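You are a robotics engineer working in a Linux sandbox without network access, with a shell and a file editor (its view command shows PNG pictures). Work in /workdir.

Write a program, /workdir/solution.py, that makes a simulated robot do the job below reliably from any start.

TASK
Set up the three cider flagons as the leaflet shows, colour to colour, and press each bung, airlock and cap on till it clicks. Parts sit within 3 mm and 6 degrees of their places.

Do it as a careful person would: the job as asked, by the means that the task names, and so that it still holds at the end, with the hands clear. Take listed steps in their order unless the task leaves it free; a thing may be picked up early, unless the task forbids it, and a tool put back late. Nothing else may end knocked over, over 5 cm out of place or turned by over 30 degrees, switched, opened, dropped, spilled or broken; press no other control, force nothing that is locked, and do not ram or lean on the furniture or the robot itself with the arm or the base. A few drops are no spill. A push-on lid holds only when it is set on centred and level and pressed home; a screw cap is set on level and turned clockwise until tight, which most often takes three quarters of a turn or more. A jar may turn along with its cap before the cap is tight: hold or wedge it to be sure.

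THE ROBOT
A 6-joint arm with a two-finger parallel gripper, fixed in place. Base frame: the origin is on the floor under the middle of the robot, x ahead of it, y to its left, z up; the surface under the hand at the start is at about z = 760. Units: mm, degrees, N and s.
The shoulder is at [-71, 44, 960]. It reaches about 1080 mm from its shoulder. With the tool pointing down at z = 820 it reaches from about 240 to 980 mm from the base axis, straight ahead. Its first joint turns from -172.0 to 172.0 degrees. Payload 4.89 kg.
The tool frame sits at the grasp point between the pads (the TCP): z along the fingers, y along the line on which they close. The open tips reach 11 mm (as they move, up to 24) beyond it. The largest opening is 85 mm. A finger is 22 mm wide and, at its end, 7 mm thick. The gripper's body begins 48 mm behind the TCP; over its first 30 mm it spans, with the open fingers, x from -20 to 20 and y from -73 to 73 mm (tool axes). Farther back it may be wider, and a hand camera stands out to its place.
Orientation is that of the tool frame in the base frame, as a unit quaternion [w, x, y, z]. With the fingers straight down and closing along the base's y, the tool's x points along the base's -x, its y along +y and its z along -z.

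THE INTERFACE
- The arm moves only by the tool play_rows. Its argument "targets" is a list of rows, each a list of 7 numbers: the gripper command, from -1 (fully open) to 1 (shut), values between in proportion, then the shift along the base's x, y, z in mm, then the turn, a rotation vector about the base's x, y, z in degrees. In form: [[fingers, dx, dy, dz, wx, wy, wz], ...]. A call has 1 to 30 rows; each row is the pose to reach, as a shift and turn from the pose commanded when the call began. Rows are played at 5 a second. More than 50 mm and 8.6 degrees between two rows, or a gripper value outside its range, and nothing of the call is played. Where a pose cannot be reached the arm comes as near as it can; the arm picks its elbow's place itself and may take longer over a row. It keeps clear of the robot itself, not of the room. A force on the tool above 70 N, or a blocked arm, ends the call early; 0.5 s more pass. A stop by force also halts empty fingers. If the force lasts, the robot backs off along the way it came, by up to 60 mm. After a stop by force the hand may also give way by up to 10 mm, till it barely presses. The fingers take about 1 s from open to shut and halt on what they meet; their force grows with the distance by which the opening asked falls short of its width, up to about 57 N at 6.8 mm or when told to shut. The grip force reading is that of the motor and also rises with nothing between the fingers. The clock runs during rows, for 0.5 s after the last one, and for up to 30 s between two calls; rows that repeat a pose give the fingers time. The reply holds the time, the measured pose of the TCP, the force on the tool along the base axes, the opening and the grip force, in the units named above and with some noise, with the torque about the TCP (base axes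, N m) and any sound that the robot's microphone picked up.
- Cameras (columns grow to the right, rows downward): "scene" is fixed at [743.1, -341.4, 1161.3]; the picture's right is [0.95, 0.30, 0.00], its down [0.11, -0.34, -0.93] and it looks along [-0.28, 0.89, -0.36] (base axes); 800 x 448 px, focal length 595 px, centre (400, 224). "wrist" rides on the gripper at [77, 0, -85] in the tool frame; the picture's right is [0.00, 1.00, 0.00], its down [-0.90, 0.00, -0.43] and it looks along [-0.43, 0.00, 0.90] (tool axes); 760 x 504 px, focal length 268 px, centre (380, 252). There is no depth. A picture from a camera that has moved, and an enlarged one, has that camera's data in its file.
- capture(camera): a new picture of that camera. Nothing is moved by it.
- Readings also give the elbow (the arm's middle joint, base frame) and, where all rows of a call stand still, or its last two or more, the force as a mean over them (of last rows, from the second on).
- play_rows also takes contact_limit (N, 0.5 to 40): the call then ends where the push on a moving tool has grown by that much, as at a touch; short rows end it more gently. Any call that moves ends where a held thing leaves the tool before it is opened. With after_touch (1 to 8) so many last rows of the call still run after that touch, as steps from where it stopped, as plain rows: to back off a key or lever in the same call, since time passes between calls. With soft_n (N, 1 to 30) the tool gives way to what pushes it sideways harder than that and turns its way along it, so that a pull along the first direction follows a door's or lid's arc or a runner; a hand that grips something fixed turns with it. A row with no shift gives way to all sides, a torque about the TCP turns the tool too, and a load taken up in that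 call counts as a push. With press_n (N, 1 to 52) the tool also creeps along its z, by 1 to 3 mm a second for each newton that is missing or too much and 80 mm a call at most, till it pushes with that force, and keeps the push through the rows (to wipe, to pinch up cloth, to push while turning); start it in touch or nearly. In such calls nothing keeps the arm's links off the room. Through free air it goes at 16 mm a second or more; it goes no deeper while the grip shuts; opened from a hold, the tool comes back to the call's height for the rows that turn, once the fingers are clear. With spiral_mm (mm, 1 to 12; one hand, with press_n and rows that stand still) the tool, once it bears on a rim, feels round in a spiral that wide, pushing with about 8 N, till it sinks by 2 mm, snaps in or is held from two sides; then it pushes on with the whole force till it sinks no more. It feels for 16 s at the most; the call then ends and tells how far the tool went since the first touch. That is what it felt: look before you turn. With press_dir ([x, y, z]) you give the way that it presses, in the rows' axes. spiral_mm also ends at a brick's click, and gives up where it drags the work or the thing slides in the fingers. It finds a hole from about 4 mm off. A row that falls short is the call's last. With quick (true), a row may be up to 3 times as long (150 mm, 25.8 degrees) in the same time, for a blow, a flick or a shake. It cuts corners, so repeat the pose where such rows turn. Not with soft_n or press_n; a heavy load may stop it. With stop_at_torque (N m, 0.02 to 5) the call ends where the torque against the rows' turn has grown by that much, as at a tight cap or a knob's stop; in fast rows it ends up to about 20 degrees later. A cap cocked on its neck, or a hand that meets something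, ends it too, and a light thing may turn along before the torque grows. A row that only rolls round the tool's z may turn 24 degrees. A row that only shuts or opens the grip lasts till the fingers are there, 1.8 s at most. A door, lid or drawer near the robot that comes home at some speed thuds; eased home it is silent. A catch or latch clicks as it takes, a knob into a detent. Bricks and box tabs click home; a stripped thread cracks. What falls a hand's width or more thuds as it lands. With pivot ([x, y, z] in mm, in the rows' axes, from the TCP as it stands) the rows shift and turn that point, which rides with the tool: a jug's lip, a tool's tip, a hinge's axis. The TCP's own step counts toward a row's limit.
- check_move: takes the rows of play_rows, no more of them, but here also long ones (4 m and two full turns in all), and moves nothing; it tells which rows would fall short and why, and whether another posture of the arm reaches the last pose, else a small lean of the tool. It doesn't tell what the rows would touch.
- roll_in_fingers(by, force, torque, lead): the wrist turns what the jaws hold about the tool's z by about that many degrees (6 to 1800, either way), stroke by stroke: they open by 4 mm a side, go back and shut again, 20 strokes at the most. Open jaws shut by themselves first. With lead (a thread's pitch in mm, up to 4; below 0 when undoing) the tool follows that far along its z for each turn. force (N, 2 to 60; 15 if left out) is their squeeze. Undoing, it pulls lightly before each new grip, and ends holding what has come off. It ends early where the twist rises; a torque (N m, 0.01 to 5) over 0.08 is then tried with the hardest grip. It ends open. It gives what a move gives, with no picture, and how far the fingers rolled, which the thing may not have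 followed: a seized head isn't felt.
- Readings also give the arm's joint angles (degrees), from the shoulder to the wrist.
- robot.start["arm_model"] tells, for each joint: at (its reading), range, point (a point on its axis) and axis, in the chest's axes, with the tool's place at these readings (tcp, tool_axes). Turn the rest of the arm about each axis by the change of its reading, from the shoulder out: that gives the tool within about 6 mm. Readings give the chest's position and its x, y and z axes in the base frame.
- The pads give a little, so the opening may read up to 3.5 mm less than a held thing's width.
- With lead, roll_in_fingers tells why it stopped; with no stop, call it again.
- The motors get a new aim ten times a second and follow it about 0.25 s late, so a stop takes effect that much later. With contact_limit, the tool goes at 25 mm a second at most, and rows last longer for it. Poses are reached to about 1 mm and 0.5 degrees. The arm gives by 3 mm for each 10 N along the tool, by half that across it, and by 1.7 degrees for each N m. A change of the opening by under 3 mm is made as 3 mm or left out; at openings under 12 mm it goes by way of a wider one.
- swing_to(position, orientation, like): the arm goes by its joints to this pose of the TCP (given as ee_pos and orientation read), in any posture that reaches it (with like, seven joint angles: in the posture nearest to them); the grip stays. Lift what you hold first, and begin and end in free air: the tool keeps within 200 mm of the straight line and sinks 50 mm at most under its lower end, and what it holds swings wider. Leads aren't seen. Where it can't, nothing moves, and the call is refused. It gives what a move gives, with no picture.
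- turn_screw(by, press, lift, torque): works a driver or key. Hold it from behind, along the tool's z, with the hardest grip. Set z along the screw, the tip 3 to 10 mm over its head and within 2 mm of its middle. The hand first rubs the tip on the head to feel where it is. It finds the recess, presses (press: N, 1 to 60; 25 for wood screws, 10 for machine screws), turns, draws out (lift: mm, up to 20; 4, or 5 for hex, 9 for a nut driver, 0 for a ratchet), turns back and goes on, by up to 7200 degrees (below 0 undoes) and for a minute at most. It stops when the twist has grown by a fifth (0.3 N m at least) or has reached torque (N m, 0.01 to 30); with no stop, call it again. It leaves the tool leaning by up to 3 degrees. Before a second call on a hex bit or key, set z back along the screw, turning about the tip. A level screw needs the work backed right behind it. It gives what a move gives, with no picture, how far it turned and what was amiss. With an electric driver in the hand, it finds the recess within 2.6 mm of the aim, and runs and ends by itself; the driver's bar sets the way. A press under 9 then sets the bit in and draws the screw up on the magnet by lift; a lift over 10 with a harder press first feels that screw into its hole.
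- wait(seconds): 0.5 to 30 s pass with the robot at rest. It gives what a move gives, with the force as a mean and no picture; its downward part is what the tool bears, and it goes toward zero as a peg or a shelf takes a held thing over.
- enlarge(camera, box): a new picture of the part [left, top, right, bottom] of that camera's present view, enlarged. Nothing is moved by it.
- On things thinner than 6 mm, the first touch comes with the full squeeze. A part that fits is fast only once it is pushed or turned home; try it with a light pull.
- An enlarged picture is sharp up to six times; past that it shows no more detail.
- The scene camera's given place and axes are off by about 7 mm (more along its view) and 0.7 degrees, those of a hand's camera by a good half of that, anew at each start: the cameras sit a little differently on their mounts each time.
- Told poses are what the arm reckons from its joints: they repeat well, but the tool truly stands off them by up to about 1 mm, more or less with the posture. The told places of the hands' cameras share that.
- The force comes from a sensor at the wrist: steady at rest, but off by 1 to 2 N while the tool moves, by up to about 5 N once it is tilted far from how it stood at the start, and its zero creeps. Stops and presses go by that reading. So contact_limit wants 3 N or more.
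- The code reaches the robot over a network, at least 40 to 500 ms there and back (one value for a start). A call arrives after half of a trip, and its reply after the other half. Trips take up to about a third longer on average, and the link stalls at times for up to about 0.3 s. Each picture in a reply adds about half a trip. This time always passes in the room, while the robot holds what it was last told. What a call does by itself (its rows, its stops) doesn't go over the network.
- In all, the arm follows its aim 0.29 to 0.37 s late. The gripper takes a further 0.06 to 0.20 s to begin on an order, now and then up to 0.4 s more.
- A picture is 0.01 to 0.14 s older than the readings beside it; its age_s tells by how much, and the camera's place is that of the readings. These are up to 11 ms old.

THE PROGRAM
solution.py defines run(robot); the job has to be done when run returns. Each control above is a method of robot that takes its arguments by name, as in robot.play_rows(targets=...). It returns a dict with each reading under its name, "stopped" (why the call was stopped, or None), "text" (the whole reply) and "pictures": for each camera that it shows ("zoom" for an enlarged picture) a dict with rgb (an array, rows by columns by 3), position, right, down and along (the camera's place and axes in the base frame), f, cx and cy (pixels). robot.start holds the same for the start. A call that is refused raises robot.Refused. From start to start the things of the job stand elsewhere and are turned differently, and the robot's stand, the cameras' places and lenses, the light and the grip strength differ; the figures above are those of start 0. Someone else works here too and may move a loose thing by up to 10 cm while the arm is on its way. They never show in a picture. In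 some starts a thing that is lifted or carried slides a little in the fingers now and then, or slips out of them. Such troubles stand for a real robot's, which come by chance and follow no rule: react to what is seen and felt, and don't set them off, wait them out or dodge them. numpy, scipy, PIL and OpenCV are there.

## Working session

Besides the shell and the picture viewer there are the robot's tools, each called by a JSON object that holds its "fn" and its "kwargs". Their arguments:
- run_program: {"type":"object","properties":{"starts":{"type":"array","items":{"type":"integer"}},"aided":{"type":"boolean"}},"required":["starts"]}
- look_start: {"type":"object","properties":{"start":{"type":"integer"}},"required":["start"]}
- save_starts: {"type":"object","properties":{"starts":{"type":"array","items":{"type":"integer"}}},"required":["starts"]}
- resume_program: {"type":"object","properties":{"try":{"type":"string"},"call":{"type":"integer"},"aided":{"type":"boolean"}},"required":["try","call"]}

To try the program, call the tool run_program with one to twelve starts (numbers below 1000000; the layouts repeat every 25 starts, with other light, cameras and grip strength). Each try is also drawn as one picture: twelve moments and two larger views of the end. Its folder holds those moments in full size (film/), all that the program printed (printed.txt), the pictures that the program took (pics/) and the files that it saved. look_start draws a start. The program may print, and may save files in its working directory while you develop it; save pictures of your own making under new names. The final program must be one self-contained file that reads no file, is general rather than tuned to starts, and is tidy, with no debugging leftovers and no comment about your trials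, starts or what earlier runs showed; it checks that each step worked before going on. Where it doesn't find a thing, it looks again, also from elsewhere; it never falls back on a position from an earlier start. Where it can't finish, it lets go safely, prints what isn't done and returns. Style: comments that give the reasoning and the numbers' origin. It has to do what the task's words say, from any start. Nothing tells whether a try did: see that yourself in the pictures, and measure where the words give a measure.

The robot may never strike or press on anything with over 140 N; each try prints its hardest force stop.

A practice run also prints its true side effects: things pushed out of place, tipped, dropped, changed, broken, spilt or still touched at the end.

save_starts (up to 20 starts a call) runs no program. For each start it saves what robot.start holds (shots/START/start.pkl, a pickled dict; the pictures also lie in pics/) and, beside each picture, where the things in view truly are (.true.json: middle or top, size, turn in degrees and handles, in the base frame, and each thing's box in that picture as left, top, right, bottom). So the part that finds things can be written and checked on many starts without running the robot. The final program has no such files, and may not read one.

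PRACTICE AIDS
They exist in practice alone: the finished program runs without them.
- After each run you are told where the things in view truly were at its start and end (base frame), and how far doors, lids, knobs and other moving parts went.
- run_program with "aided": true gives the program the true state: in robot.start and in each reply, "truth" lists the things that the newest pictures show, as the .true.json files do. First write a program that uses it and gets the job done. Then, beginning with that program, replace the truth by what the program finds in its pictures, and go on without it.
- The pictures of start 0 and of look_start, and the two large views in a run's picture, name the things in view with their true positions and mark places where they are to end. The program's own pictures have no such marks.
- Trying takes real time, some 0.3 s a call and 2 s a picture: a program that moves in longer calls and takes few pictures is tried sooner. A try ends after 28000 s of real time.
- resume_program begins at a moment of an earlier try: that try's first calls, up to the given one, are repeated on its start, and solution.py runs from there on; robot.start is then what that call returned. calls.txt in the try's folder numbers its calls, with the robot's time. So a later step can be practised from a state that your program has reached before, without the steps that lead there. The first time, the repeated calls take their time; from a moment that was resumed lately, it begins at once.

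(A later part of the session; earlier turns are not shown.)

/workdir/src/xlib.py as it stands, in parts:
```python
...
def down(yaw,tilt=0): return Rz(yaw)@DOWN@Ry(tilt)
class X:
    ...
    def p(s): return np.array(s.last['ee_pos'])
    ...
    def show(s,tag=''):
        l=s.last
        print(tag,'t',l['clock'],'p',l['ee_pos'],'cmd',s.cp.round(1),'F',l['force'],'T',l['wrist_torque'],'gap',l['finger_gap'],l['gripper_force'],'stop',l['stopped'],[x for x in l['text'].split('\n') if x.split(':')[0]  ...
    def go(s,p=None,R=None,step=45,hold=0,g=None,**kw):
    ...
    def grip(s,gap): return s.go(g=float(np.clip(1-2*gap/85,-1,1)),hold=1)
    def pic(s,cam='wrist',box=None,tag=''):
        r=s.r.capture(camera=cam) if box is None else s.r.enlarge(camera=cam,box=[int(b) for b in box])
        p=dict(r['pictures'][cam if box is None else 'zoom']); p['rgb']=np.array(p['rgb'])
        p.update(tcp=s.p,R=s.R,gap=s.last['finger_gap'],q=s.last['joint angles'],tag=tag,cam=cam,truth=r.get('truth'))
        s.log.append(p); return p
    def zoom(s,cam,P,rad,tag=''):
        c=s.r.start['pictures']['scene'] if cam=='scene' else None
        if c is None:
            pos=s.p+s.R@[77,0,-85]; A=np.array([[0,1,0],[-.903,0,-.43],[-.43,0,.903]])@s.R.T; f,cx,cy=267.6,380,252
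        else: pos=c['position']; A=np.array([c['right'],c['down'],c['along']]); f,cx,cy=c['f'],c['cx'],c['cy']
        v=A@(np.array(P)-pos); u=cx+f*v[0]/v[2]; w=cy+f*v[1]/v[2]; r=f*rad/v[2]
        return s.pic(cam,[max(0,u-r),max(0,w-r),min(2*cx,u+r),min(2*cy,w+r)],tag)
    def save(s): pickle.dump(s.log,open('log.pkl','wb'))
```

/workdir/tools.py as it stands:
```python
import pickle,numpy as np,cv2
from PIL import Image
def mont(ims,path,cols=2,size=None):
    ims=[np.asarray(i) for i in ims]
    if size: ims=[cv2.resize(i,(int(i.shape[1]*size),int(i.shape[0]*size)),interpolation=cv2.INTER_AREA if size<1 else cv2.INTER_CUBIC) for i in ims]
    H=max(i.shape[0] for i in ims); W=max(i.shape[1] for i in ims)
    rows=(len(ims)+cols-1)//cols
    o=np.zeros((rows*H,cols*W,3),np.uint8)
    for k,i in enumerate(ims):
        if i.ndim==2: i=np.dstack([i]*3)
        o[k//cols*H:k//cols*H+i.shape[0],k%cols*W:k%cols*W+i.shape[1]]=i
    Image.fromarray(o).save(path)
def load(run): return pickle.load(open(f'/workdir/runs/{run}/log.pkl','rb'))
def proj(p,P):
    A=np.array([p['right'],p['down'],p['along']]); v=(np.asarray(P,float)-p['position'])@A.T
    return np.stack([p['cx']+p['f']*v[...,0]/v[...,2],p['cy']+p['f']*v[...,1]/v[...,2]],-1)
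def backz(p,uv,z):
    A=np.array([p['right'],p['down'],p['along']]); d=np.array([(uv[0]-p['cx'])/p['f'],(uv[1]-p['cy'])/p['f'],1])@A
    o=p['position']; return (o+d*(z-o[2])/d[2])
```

View /workdir/v/a.png

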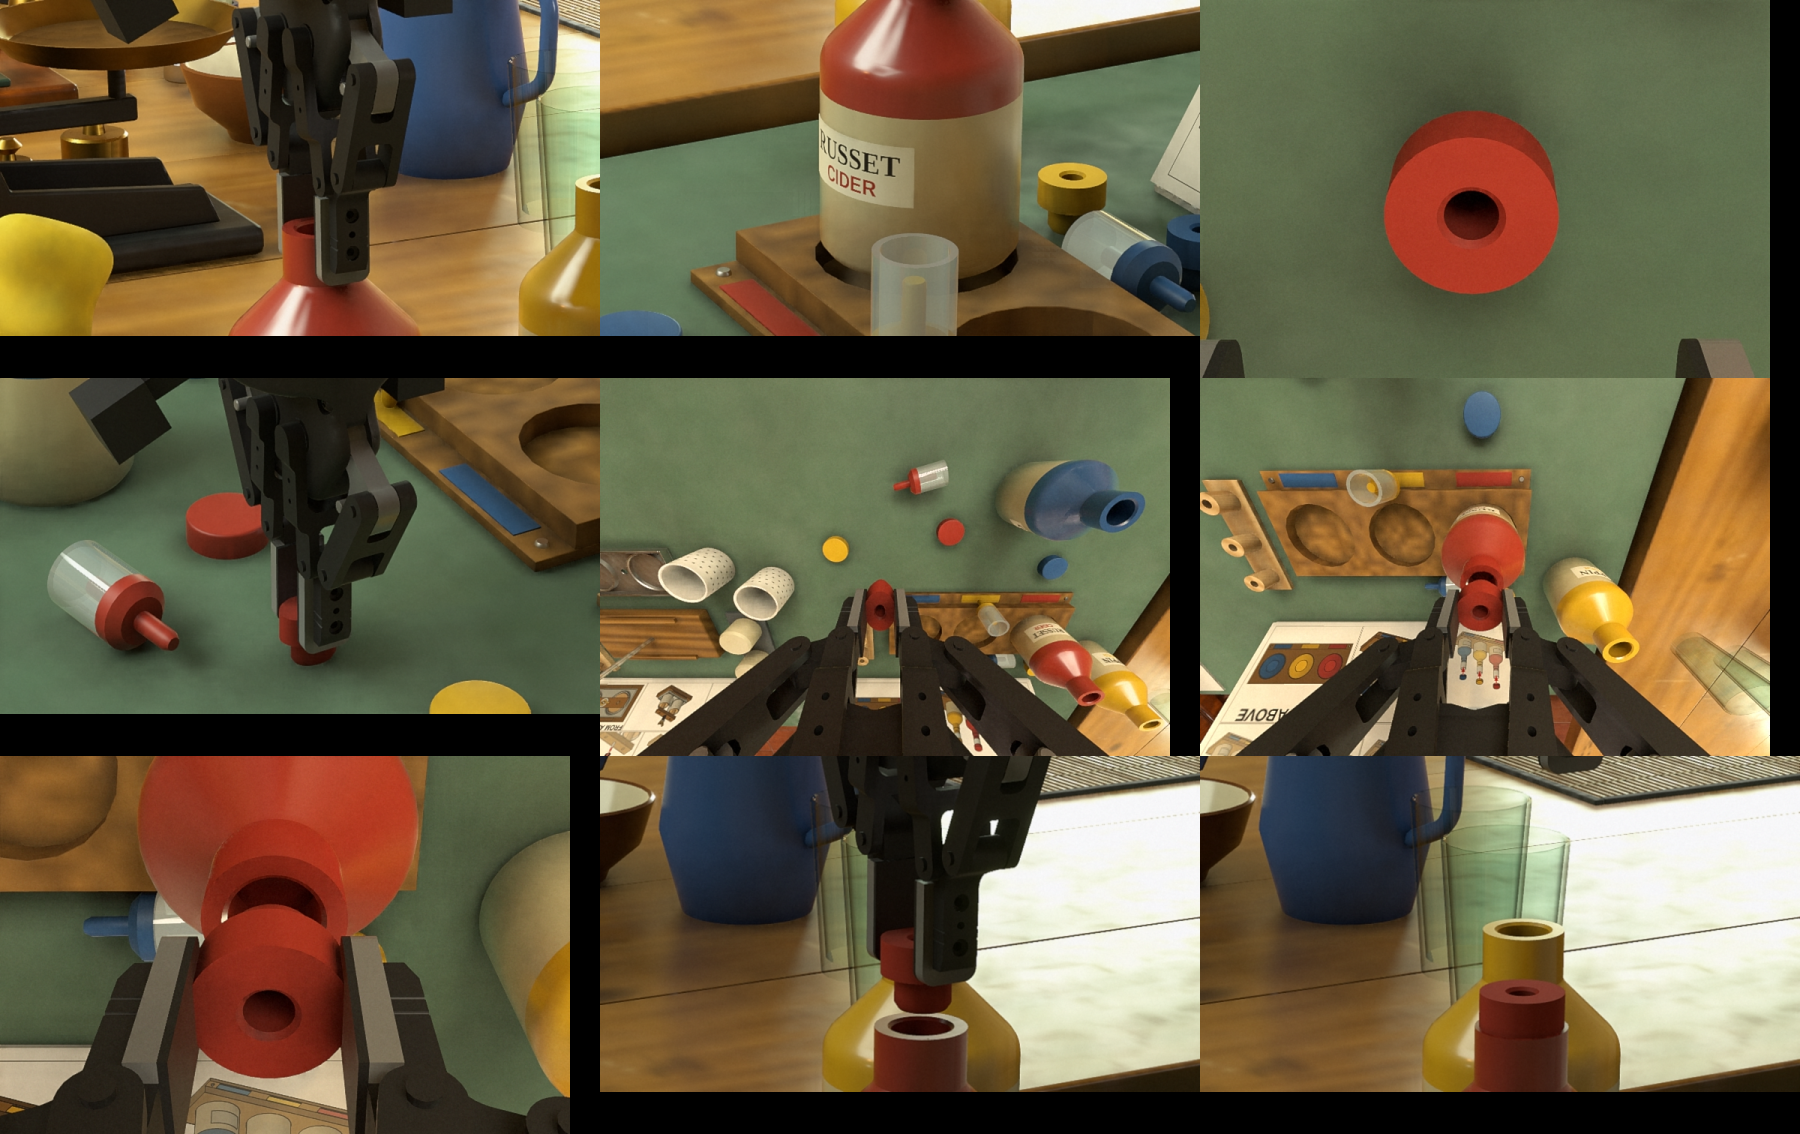

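```bash
cd /workdir; cat > src/e3.py <<'E'
def tr(x,name,near):
    t=x.r.capture(camera='scene')['truth']+x.r.capture(camera='wrist')['truth']
    t=[a for a in t if a['name']==name]; a=min(t,key=lambda a:np.linalg.norm(np.array(a['centre'])-near)); print('   truth',name,a['centre'],a['yaw'],a['tilt'],a['foot_top_z'])
def run(robot):
    x=X(robot); x.g=1-2*55/85; W=np.array([506.0,565.4,0]); Z=lambda z:np.array([0,0,z])
    robot.start['pictures']['scene']=robot.capture(camera='scene')['pictures']['scene']
    a=np.array([np.cos(np.radians(152.1)),np.sin(np.radians(152.1)),0]); C=np.array([482,212,756.]); tip=C-35*a
    R=down(152.1,45); P=tip+a*54+Z(11.5)
    x.go([520,200,1000],down(100)); x.go(P+Z(130),R,hold=1); x.show(); print(x.last['joint angles']); x.pic(); x.go(P+Z(50),hold=1); x.zoom('wrist',C,50); x.go(P,hold=2); x.show('at')
    for g in (30,28,26): x.grip(g); x.show('grip')
    x.zoom('scene',x.p,70); x.pic()
    tipT=R.T@(tip-P); print('tip in tool',tipT)
    x.go(P+Z(230),hold=1); x.show('lifted'); x.zoom('wrist',x.p,50)
    R2=down(45,-45); at=lambda z:W+Z(z)-R2@tipT
    x.go([520,300,1020],down(100)); x.go(at(960),R2,hold=1); print(x.last['joint angles']); x.go(at(900),hold=3); x.show('over'); x.zoom('wrist',W+Z(910),50); x.zoom('scene',W+Z(915),60); tr(x,'airlock',W+Z(930))
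    for z in np.arange(894,868,-2):
        x.go(at(z),hold=2); x.show('tip %.0f'%z)
        if x.last['force'][2]>8: break
    x.zoom('wrist',W+Z(910),50); x.zoom('scene',W+Z(915),60); tr(x,'airlock',W+Z(930))
    x.go(x.p,hold=2); x.show('relax'); x.grip(50); x.show('open'); tr(x,'airlock',W+Z(930))
    x.go(x.cp+Z(70),hold=1); x.zoom('scene',W+Z(915),60); tr(x,'airlock',W+Z(930))
    x.go(W+Z(1020),down(45),hold=1); x.pic(); x.go(W+Z(945),hold=2); x.grip(27); x.show('regrip')
    for z in np.arange(944,915,-2):
        x.go(W+Z(z),hold=2); x.show('push')
        if x.last['force'][2]>45 or 'heard' in x.last['text']: break
    x.go(x.p,hold=2); x.grip(55); x.go(W+Z(1020),hold=1); x.zoom('scene',W+Z(915),60); tr(x,'airlock',W+Z(930))
    x.go([496,302,1020]); x.go([496,302,830],hold=1); x.zoom('wrist',[496,302,750],35); x.go([496,302,766],hold=2)
    for g in (38,35): x.grip(g); x.show('cap')
    x.go([496,302,1000],hold=1); x.zoom('wrist',x.p+Z(-20),35); x.go(W+Z(1000)); x.go(W+Z(975),hold=2); x.show('over'); x.zoom('wrist',W+Z(945),40); x.zoom('scene',W+Z(935),60)
    for z in np.arange(970,935,-2):
        x.go(W+Z(z),hold=2); x.show('cap')
        if x.last['force'][2]>45 or 'heard' in x.last['text']: break
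    x.go(x.p,hold=2); x.grip(60); x.go(W+Z(1020),hold=1); x.zoom('scene',W+Z(915),60); tr(x,'dust cap',W+Z(930))
    x.save()
E
sed -i "s/'T',l\['wrist_torque'\],//; s/'mean force')/XX/" src/xlib.py; sed -i "s/not in ('clock',/not in ('mean force','clock',/" src/xlib.py
cat src/xlib.py src/e3.py > solution.py
```

```text
(no output)
```

{"fn": "resume_program", "kwargs": {"try": "006_start0", "call": 62, "aided": true}}

```text
start 0: the program ran to its end; ended at 184 s after 98 calls; force stops 0; side effects: none; picture: runs/007_start0/film.png
truly, at the start (base frame, mm): stoneware flagon middle [369.0, 611.0, 807.0], turned -30.0 degrees; stoneware flagon middle [467.0, 716.0, 807.0], turned -61.0 degrees; stoneware flagon middle [387.0, 336.0, 807.0], turned 125.0 degrees; bung middle [563.0, 225.0, 753.0], turned -35.0 degrees; airlock middle [482.0, 212.0, 756.0], turned -30.0 degrees; dust cap middle [496.0, 302.0, 746.0], turned 50.0 degrees; bung middle [554.0, 659.0, 753.0], turned -140.0 degrees; airlock middle [538.0, 443.0, 782.0], turned -22.0 degrees; dust cap middle [643.0, 195.0, 746.0], turned -136.0 degrees; bung middle [619.0, 617.0, 753.0], turned -109.0 degrees; airlock middle [599.0, 583.0, 756.0], turned 46.0 degrees; dust cap middle [413.0, 472.0, 746.0], turned -5.0 degrees; apple middle [98.0, 623.0, 791.0], turned -145.0 degrees; apple middle [35.0, 559.0, 792.0], turned 130.0 degrees; quince middle [187.0, 704.0, 801.0], turned 44.0 degrees; right balance pan middle [-18.0, 760.0, 877.0], turned to 0.0 degrees (shut -10.0, open 10.0)
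truly, at the end (base frame, mm): stoneware flagon middle [506.0, 566.0, 813.0], turned -29.0 degrees; stoneware flagon middle [467.0, 716.0, 807.0], turned -61.0 degrees; stoneware flagon middle [387.0, 336.0, 807.0], turned 125.0 degrees; bung middle [506.0, 566.0, 881.0], turned -23.0 degrees; airlock middle [506.0, 566.0, 907.0], turned -135.0 degrees; dust cap middle [507.0, 566.0, 941.0], turned 57.0 degrees; bung middle [554.0, 659.0, 753.0], turned -140.0 degrees; airlock middle [538.0, 443.0, 782.0], turned -22.0 degrees; dust cap middle [643.0, 195.0, 746.0], turned -136.0 degrees; bung middle [619.0, 617.0, 753.0], turned -109.0 degrees; airlock middle [599.0, 583.0, 756.0], turned 46.0 degrees; dust cap middle [413.0, 472.0, 746.0], turned -5.0 degrees; cider flagons leaflet middle [797.0, 634.0, 873.0], turned -45.0 degrees; quince middle [187.0, 704.0, 801.0], turned 44.0 degrees; airlock stand middle [745.0, 342.0, 755.0], turned -45.0 degrees
truly, parts that move: right balance pan turns from -10 (shut) to 10 (open) degrees: 0 at the start, 0 to 0 on the way, 0 at the end
p 30.3 22.0 stop None []
push t 134.9 p [506.2, 565.8, 943.0] cmd [506.  565.4 934. ] F [-0.9, -0.3, 18.9] gap 30.3 22.0 stop None ['heard: snap']
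   truth airlock [506.0, 566.0, 907.0] -135.0 0 [872.0, 942.0]
cap t 147.1 p [495.8, 302.2, 765.6] cmd [496. 302. 766.] F [0.0, 0.8, 0.9] gap 39.4 16.7 stop None []
cap t 148.4 p [495.8, 302.2, 765.6] cmd [496. 302. 766.] F [0.4, 0.7, 0.8] gap 39.4 26.8 stop None []
over t 154.2 p [505.7, 565.5, 974.6] cmd [506.  565.4 975. ] F [0.1, 0.8, 0.6] gap 39.4 26.8 stop None []
cap t 155.8 p [506.0, 565.4, 969.7] cmd [506.  565.4 970. ] F [0.1, 0.5, 0.4] gap 39.4 27.2 stop None []
cap t 157.2 p [505.7, 565.6, 967.8] cmd [506.  565.4 968. ] F [-0.2, 0.3, 0.8] gap 39.4 26.8 stop None []
cap t 158.6 p [506.0, 565.4, 965.6] cmd [506.  565.4 966. ] F [-0.1, 0.6, 0.7] gap 39.4 26.7 stop None []
cap t 159.9 p [505.9, 565.5, 963.6] cmd [506.  565.4 964. ] F [-0.2, 0.9, 1.0] gap 39.4 26.3 stop None []
cap t 161.3 p [505.8, 565.4, 961.6] cmd [506.  565.4 962. ] F [0.2, 0.9, 0.7] gap 39.4 26.8 stop None []
cap t 162.7 p [506.0, 565.2, 959.7] cmd [506.  565.4 960. ] F [0.0, 0.8, 0.9] gap 39.4 26.5 stop None []
cap t 164.0 p [506.0, 565.3, 959.7] cmd [506.  565.4 958. ] F [-0.1, 0.2, 4.3] gap 39.4 26.9 stop None []
cap t 165.4 p [506.2, 565.5, 959.6] cmd [506.  565.4 956. ] F [-0.5, 0.2, 8.0] gap 39.4 26.7 stop None []
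cap t 166.8 p [506.6, 565.3, 959.5] cmd [506.  565.4 954. ] F [-1.2, 0.9, 12.0] gap 39.4 27.2 stop None []
cap t 168.1 p [506.5, 565.5, 959.4] cmd [506.  565.4 952. ] F [-0.4, 0.0, 15.5] gap 39.4 27.0 stop None []
cap t 169.5 p [506.5, 565.9, 958.5] cmd [506.  565.4 950. ] F [-0.4, -0.4, 16.9] gap 39.4 27.7 stop None []
cap t 170.9 p [506.5, 565.6, 956.8] cmd [506.  565.4 948. ] F [-0.7, 1.1, 18.1] gap 39.4 26.7 stop None []
cap t 172.3 p [506.6, 565.7, 955.7] cmd [506.  565.4 946. ] F [-0.5, 0.0, 19.6] gap 39.4 26.3 stop None []
cap t 173.6 p [506.6, 565.4, 954.3] cmd [506.  565.4 944. ] F [-1.0, 0.8, 20.7] gap 39.1 26.5 stop None []
cap t 175.0 p [506.6, 565.8, 952.2] cmd [506.  565.4 942. ] F [-0.9, -0.1, 20.7] gap 39.1 25.6 stop None []
cap t 176.4 p [506.7, 565.6, 950.9] cmd [506.  565.4 940. ] F [-1.1, 0.5, 21.0] gap 39.1 24.4 stop None []
cap t 177.7 p [506.7, 566.1, 948.0] cmd [506.  565.4 938. ] F [-0.7, -0.6, 21.2] gap 39.1 23.6 stop None []
cap t 179.1 p [506.7, 565.9, 946.2] cmd [506.  565.4 936. ] F [-1.2, 0.8, 20.9] gap 39.1 23.9 stop None []
   truth dust cap [507.0, 566.0, 941.0] 57.0 0 [934.0, 947.0]
```

```bash
cd /workdir; head -42 runs/007_start0/printed.txt | cut -c1-150; python3 -c "
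from tools import *
L=load('007_start0')
print([(i,p['cam'],round(p['f'])) for i,p in enumerate(L)])
mont([L[i]['rgb'] for i in (1,2,4,5,6,8,9,10,11,13,14,16)],'v/a.png',3,.75)
"
```

```text
 t 79.2 p [465.1, 220.6, 897.4] cmd [465.2 220.9 897.5] F [-0.9, -1.4, 0.3] gap 55.8 0.1 stop None []
[29.9, 14.4, 0.0, 138.9, 181.4, 126.8, -131.7]
at t 82.4 p [465.3, 220.9, 767.1] cmd [465.2 220.9 767.5] F [-1.1, -1.3, 0.0] gap 55.8 0.0 stop None []
grip t 83.9 p [465.3, 220.9, 767.2] cmd [465.2 220.9 767.5] F [-0.9, -1.5, 0.4] gap 31.3 2.4 stop None []
grip t 85.5 p [465.3, 220.9, 767.2] cmd [465.2 220.9 767.5] F [-0.9, -1.6, 0.0] gap 31.3 18.6 stop None []
grip t 86.9 p [465.3, 220.9, 767.2] cmd [465.2 220.9 767.5] F [-0.9, -1.3, 0.0] gap 31.3 32.5 stop None []
tip in tool [ 3.00520382e+01 -1.99025451e-14  4.63154942e+01]
lifted t 89.3 p [465.1, 220.8, 997.0] cmd [465.2 220.9 997.5] F [-1.6, -2.0, -1.0] gap 31.3 32.5 stop None []
[39.6, 19.9, 0.0, 108.7, 173.4, 86.2, -3.9]
over t 96.6 p [497.9, 557.0, 953.6] cmd [497.9 557.3 954. ] F [0.1, -1.3, 0.5] gap 31.3 33.2 stop None []
   truth airlock [506.0, 565.0, 934.0] -135.0 1 [899.0, 970.0]
tip 894 t 98.5 p [498.1, 556.9, 947.8] cmd [497.9 557.3 948. ] F [0.4, -1.0, 0.4] gap 31.3 32.3 stop None []
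tip 892 t 99.9 p [497.8, 557.1, 945.8] cmd [497.9 557.3 946. ] F [0.3, -1.2, 0.4] gap 31.3 32.5 stop None []
tip 890 t 101.3 p [498.1, 557.3, 943.8] cmd [497.9 557.3 944. ] F [1.3, -0.3, 1.3] gap 31.3 32.5 stop None []
tip 888 t 102.6 p [498.1, 557.4, 941.4] cmd [497.9 557.3 942. ] F [0.6, -1.1, 0.8] gap 31.3 32.8 stop None []
tip 886 t 104.0 p [498.3, 557.5, 939.5] cmd [497.9 557.3 940. ] F [0.4, -1.4, 0.3] gap 31.3 32.5 stop None []
tip 884 t 105.4 p [498.2, 557.5, 937.2] cmd [497.9 557.3 938. ] F [0.3, -1.3, 0.2] gap 31.3 32.3 stop None []
tip 882 t 106.8 p [498.1, 557.5, 935.4] cmd [497.9 557.3 936. ] F [0.1, -1.1, 0.5] gap 31.3 31.9 stop None []
tip 880 t 108.1 p [498.0, 557.6, 933.1] cmd [497.9 557.3 934. ] F [-0.1, -1.4, 0.0] gap 31.3 32.4 stop None []
tip 878 t 109.5 p [498.0, 557.3, 931.4] cmd [497.9 557.3 932. ] F [-0.2, -1.0, 0.6] gap 31.3 32.8 stop None []
tip 876 t 110.8 p [498.1, 557.5, 929.2] cmd [497.9 557.3 930. ] F [0.4, -1.3, 0.5] gap 31.3 32.4 stop None []
tip 874 t 112.2 p [498.1, 557.5, 927.7] cmd [497.9 557.3 928. ] F [0.2, -1.2, 2.0] gap 31.3 32.7 stop None []
tip 872 t 113.6 p [498.0, 557.4, 927.6] cmd [497.9 557.3 926. ] F [0.2, -1.4, 4.8] gap 31.3 32.9 stop None []
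tip 870 t 115.0 p [498.0, 557.3, 927.5] cmd [497.9 557.3 924. ] F [0.3, -1.3, 8.3] gap 31.3 32.6 stop None []
   truth airlock [506.0, 565.0, 908.0] -135.0 0 [873.0, 943.0]
relax t 116.9 p [498.0, 557.3, 927.6] cmd [498.  557.3 927.5] F [0.4, -0.9, 3.4] gap 31.3 32.2 stop None []
open t 118.5 p [497.9, 557.3, 927.2] cmd [498.  557.3 927.5] F [0.5, -1.3, 0.6] gap 50.0 0.0 stop None []
   truth airlock [506.0, 565.0, 908.0] -135.0 0 [873.0, 943.0]
   truth airlock [506.0, 565.0, 908.0] -135.0 0 [873.0, 943.0]
regrip t 126.7 p [506.4, 565.2, 944.4] cmd [506.  565.4 945. ] F [-0.3, 0.9, 0.7] gap 30.3 21.4 stop None []
push t 128.1 p [506.4, 565.2, 944.3] cmd [506.  565.4 944. ] F [-0.3, 0.5, 3.2] gap 30.3 21.4 stop None []
push t 129.4 p [506.5, 565.3, 944.2] cmd [506.  565.4 942. ] F [-0.4, 0.6, 7.3] gap 30.3 21.5 stop None []
push t 130.8 p [506.7, 565.5, 944.1] cmd [506.  565.4 940. ] F [-1.0, 0.2, 10.8] gap 30.3 21.9 stop None []
push t 132.2 p [506.5, 565.6, 944.0] cmd [506.  565.4 938. ] F [-0.1, 0.3, 14.6] gap 30.3 21.8 stop None []
push t 133.5 p [506.7, 565.7, 944.0] cmd [506.  565.4 936. ] F [-1.7, -1.2, 16.8] gap 30.3 22.0 stop None []
push t 134.9 p [506.2, 565.8, 943.0] cmd [506.  565.4 934. ] F [-0.9, -0.3, 18.9] gap 30.3 22.0 stop None ['heard: snap']
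   truth airlock [506.0, 566.0, 907.0] -135.0 0 [872.0, 942.0]
cap t 147.1 p [495.8, 302.2, 765.6] cmd [496. 302. 766.] F [0.0, 0.8, 0.9] gap 39.4 16.7 stop None []
cap t 148.4 p [495.8, 302.2, 765.6] cmd [496. 302. 766.] F [0.4, 0.7, 0.8] gap 39.4 26.8 stop None []
over t 154.2 p [505.7, 565.5, 974.6] cmd [506.  565.4 975. ] F [0.1, 0.8, 0.6] gap 39.4 26.8 stop None []
cap t 155.8 p [506.0, 565.4, 969.7] cmd [506.  565.4 970. ] F [0.1, 0.5, 0.4] gap 39.4 27.2 stop None []
cap t 157.2 p [505.7, 565.6, 967.8] cmd [506.  565.4 968. ] F [-0.2, 0.3, 0.8] gap 39.4 26.8 stop None []
[(0, 'wrist', 268), (1, 'wrist', 876), (2, 'scene', 2299), (3, 'wrist', 268), (4, 'wrist', 553), (5, 'wrist', 685), (6, 'scene', 3603), (7, 'wrist', 636), (8, 'scene', 3603), (9, 'scene', 3603), (10, 'wrist', 268), (11, 'scene', 3603), (12, 'wrist', 1309), (13, 'wrist', 924), (14, 'wrist', 859), (15, 'scene', 3603), (16, 'scene', 3603)]
```

View /workdir/v/a.png

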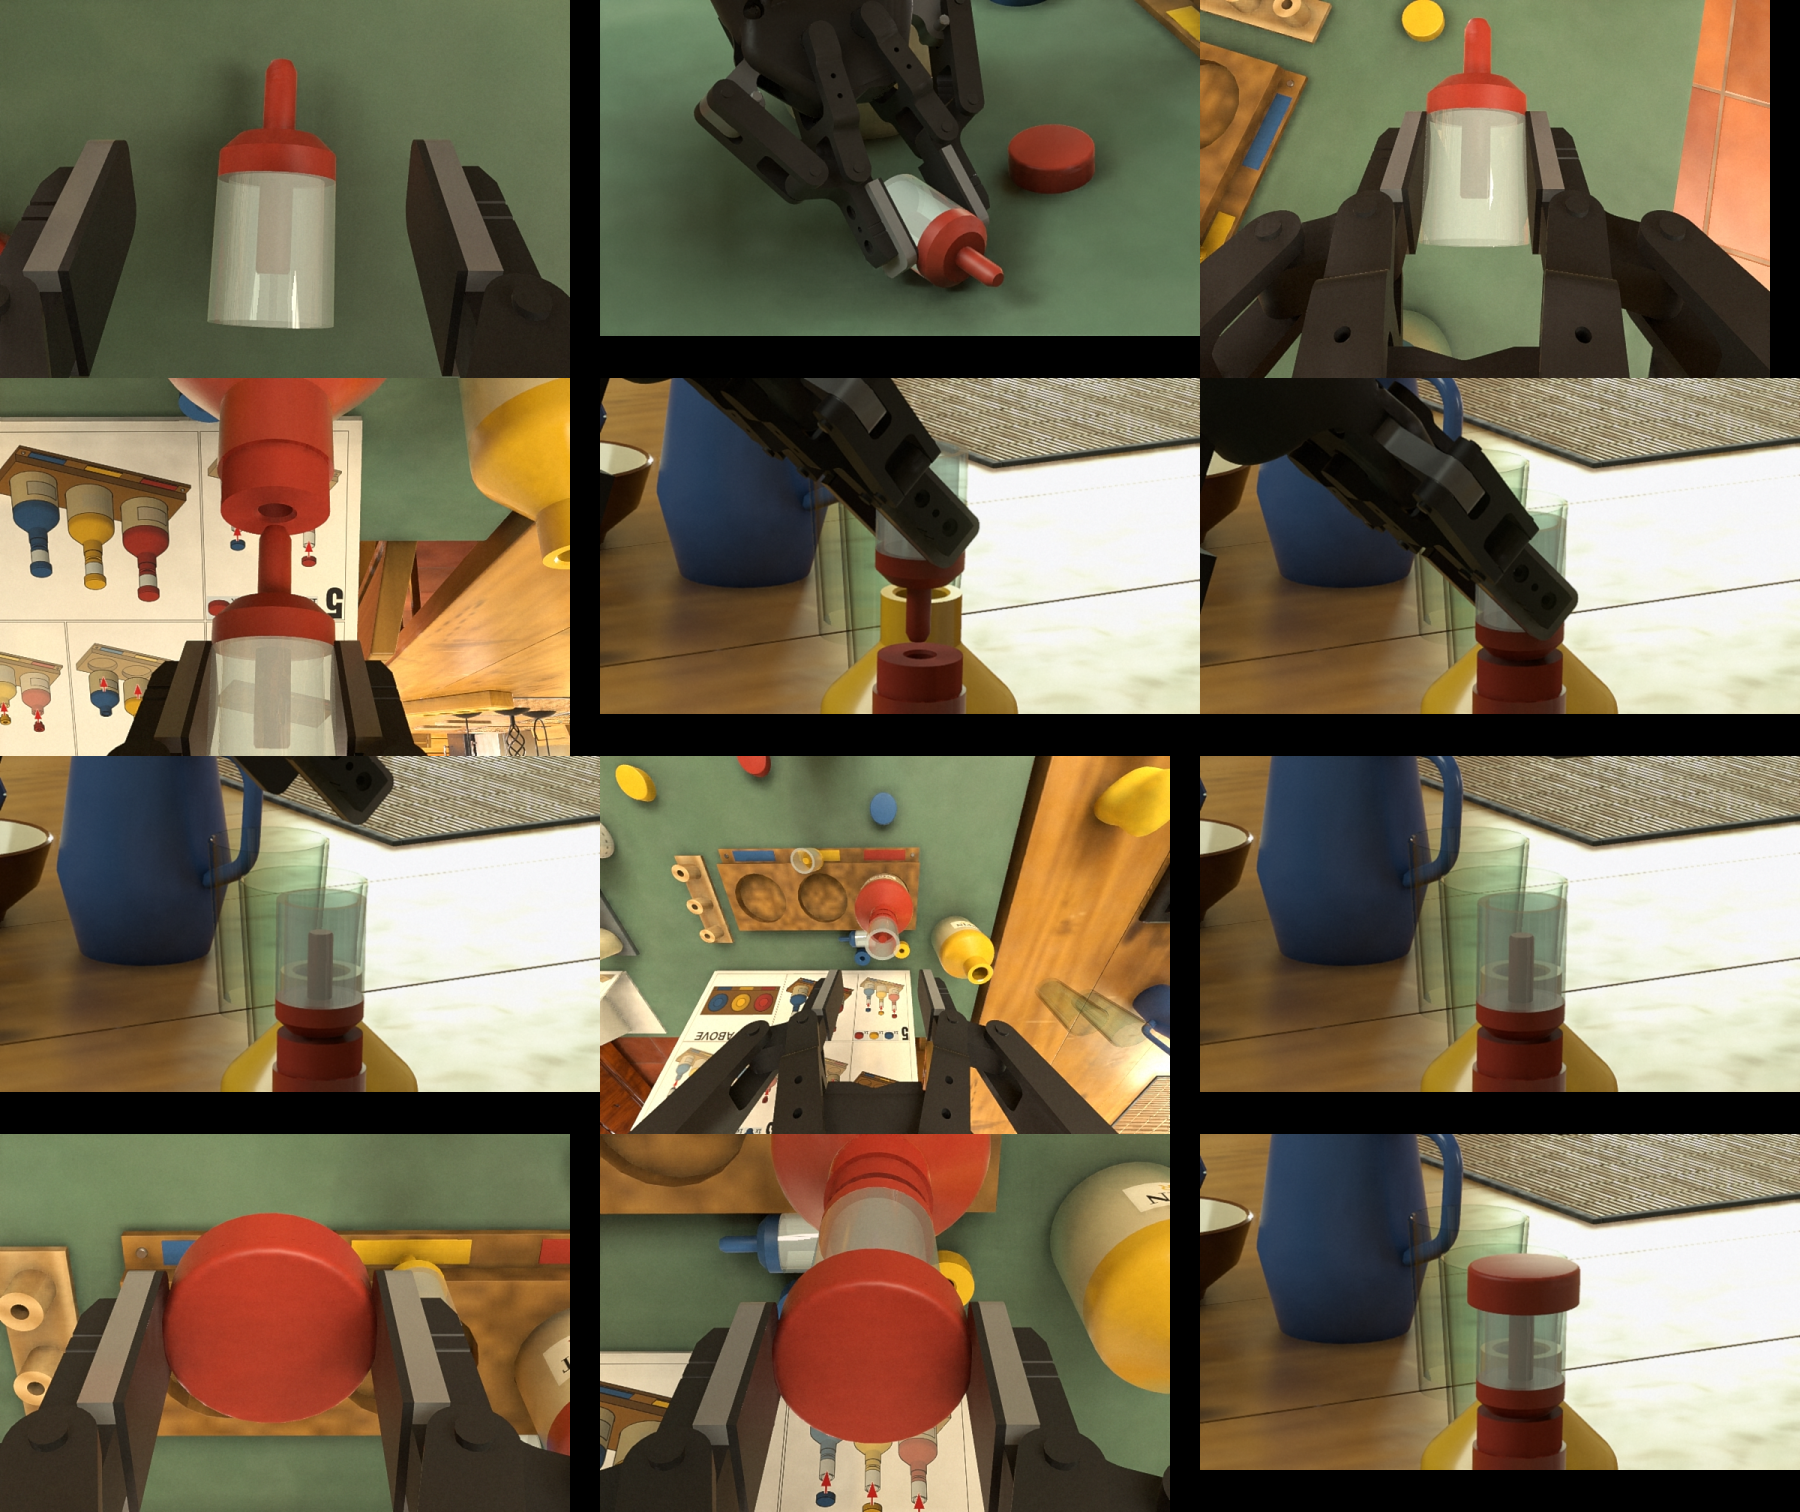

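```bash
cd /workdir
python3 -c "
from tools import *
ims=[pickle.load(open(f'shots/{i}/start.pkl','rb'))['pictures']['wrist']['rgb'] for i in range(1,25,2)]
mont(ims,'v/a.png',3,.7)"
```

```text
(no output)
```

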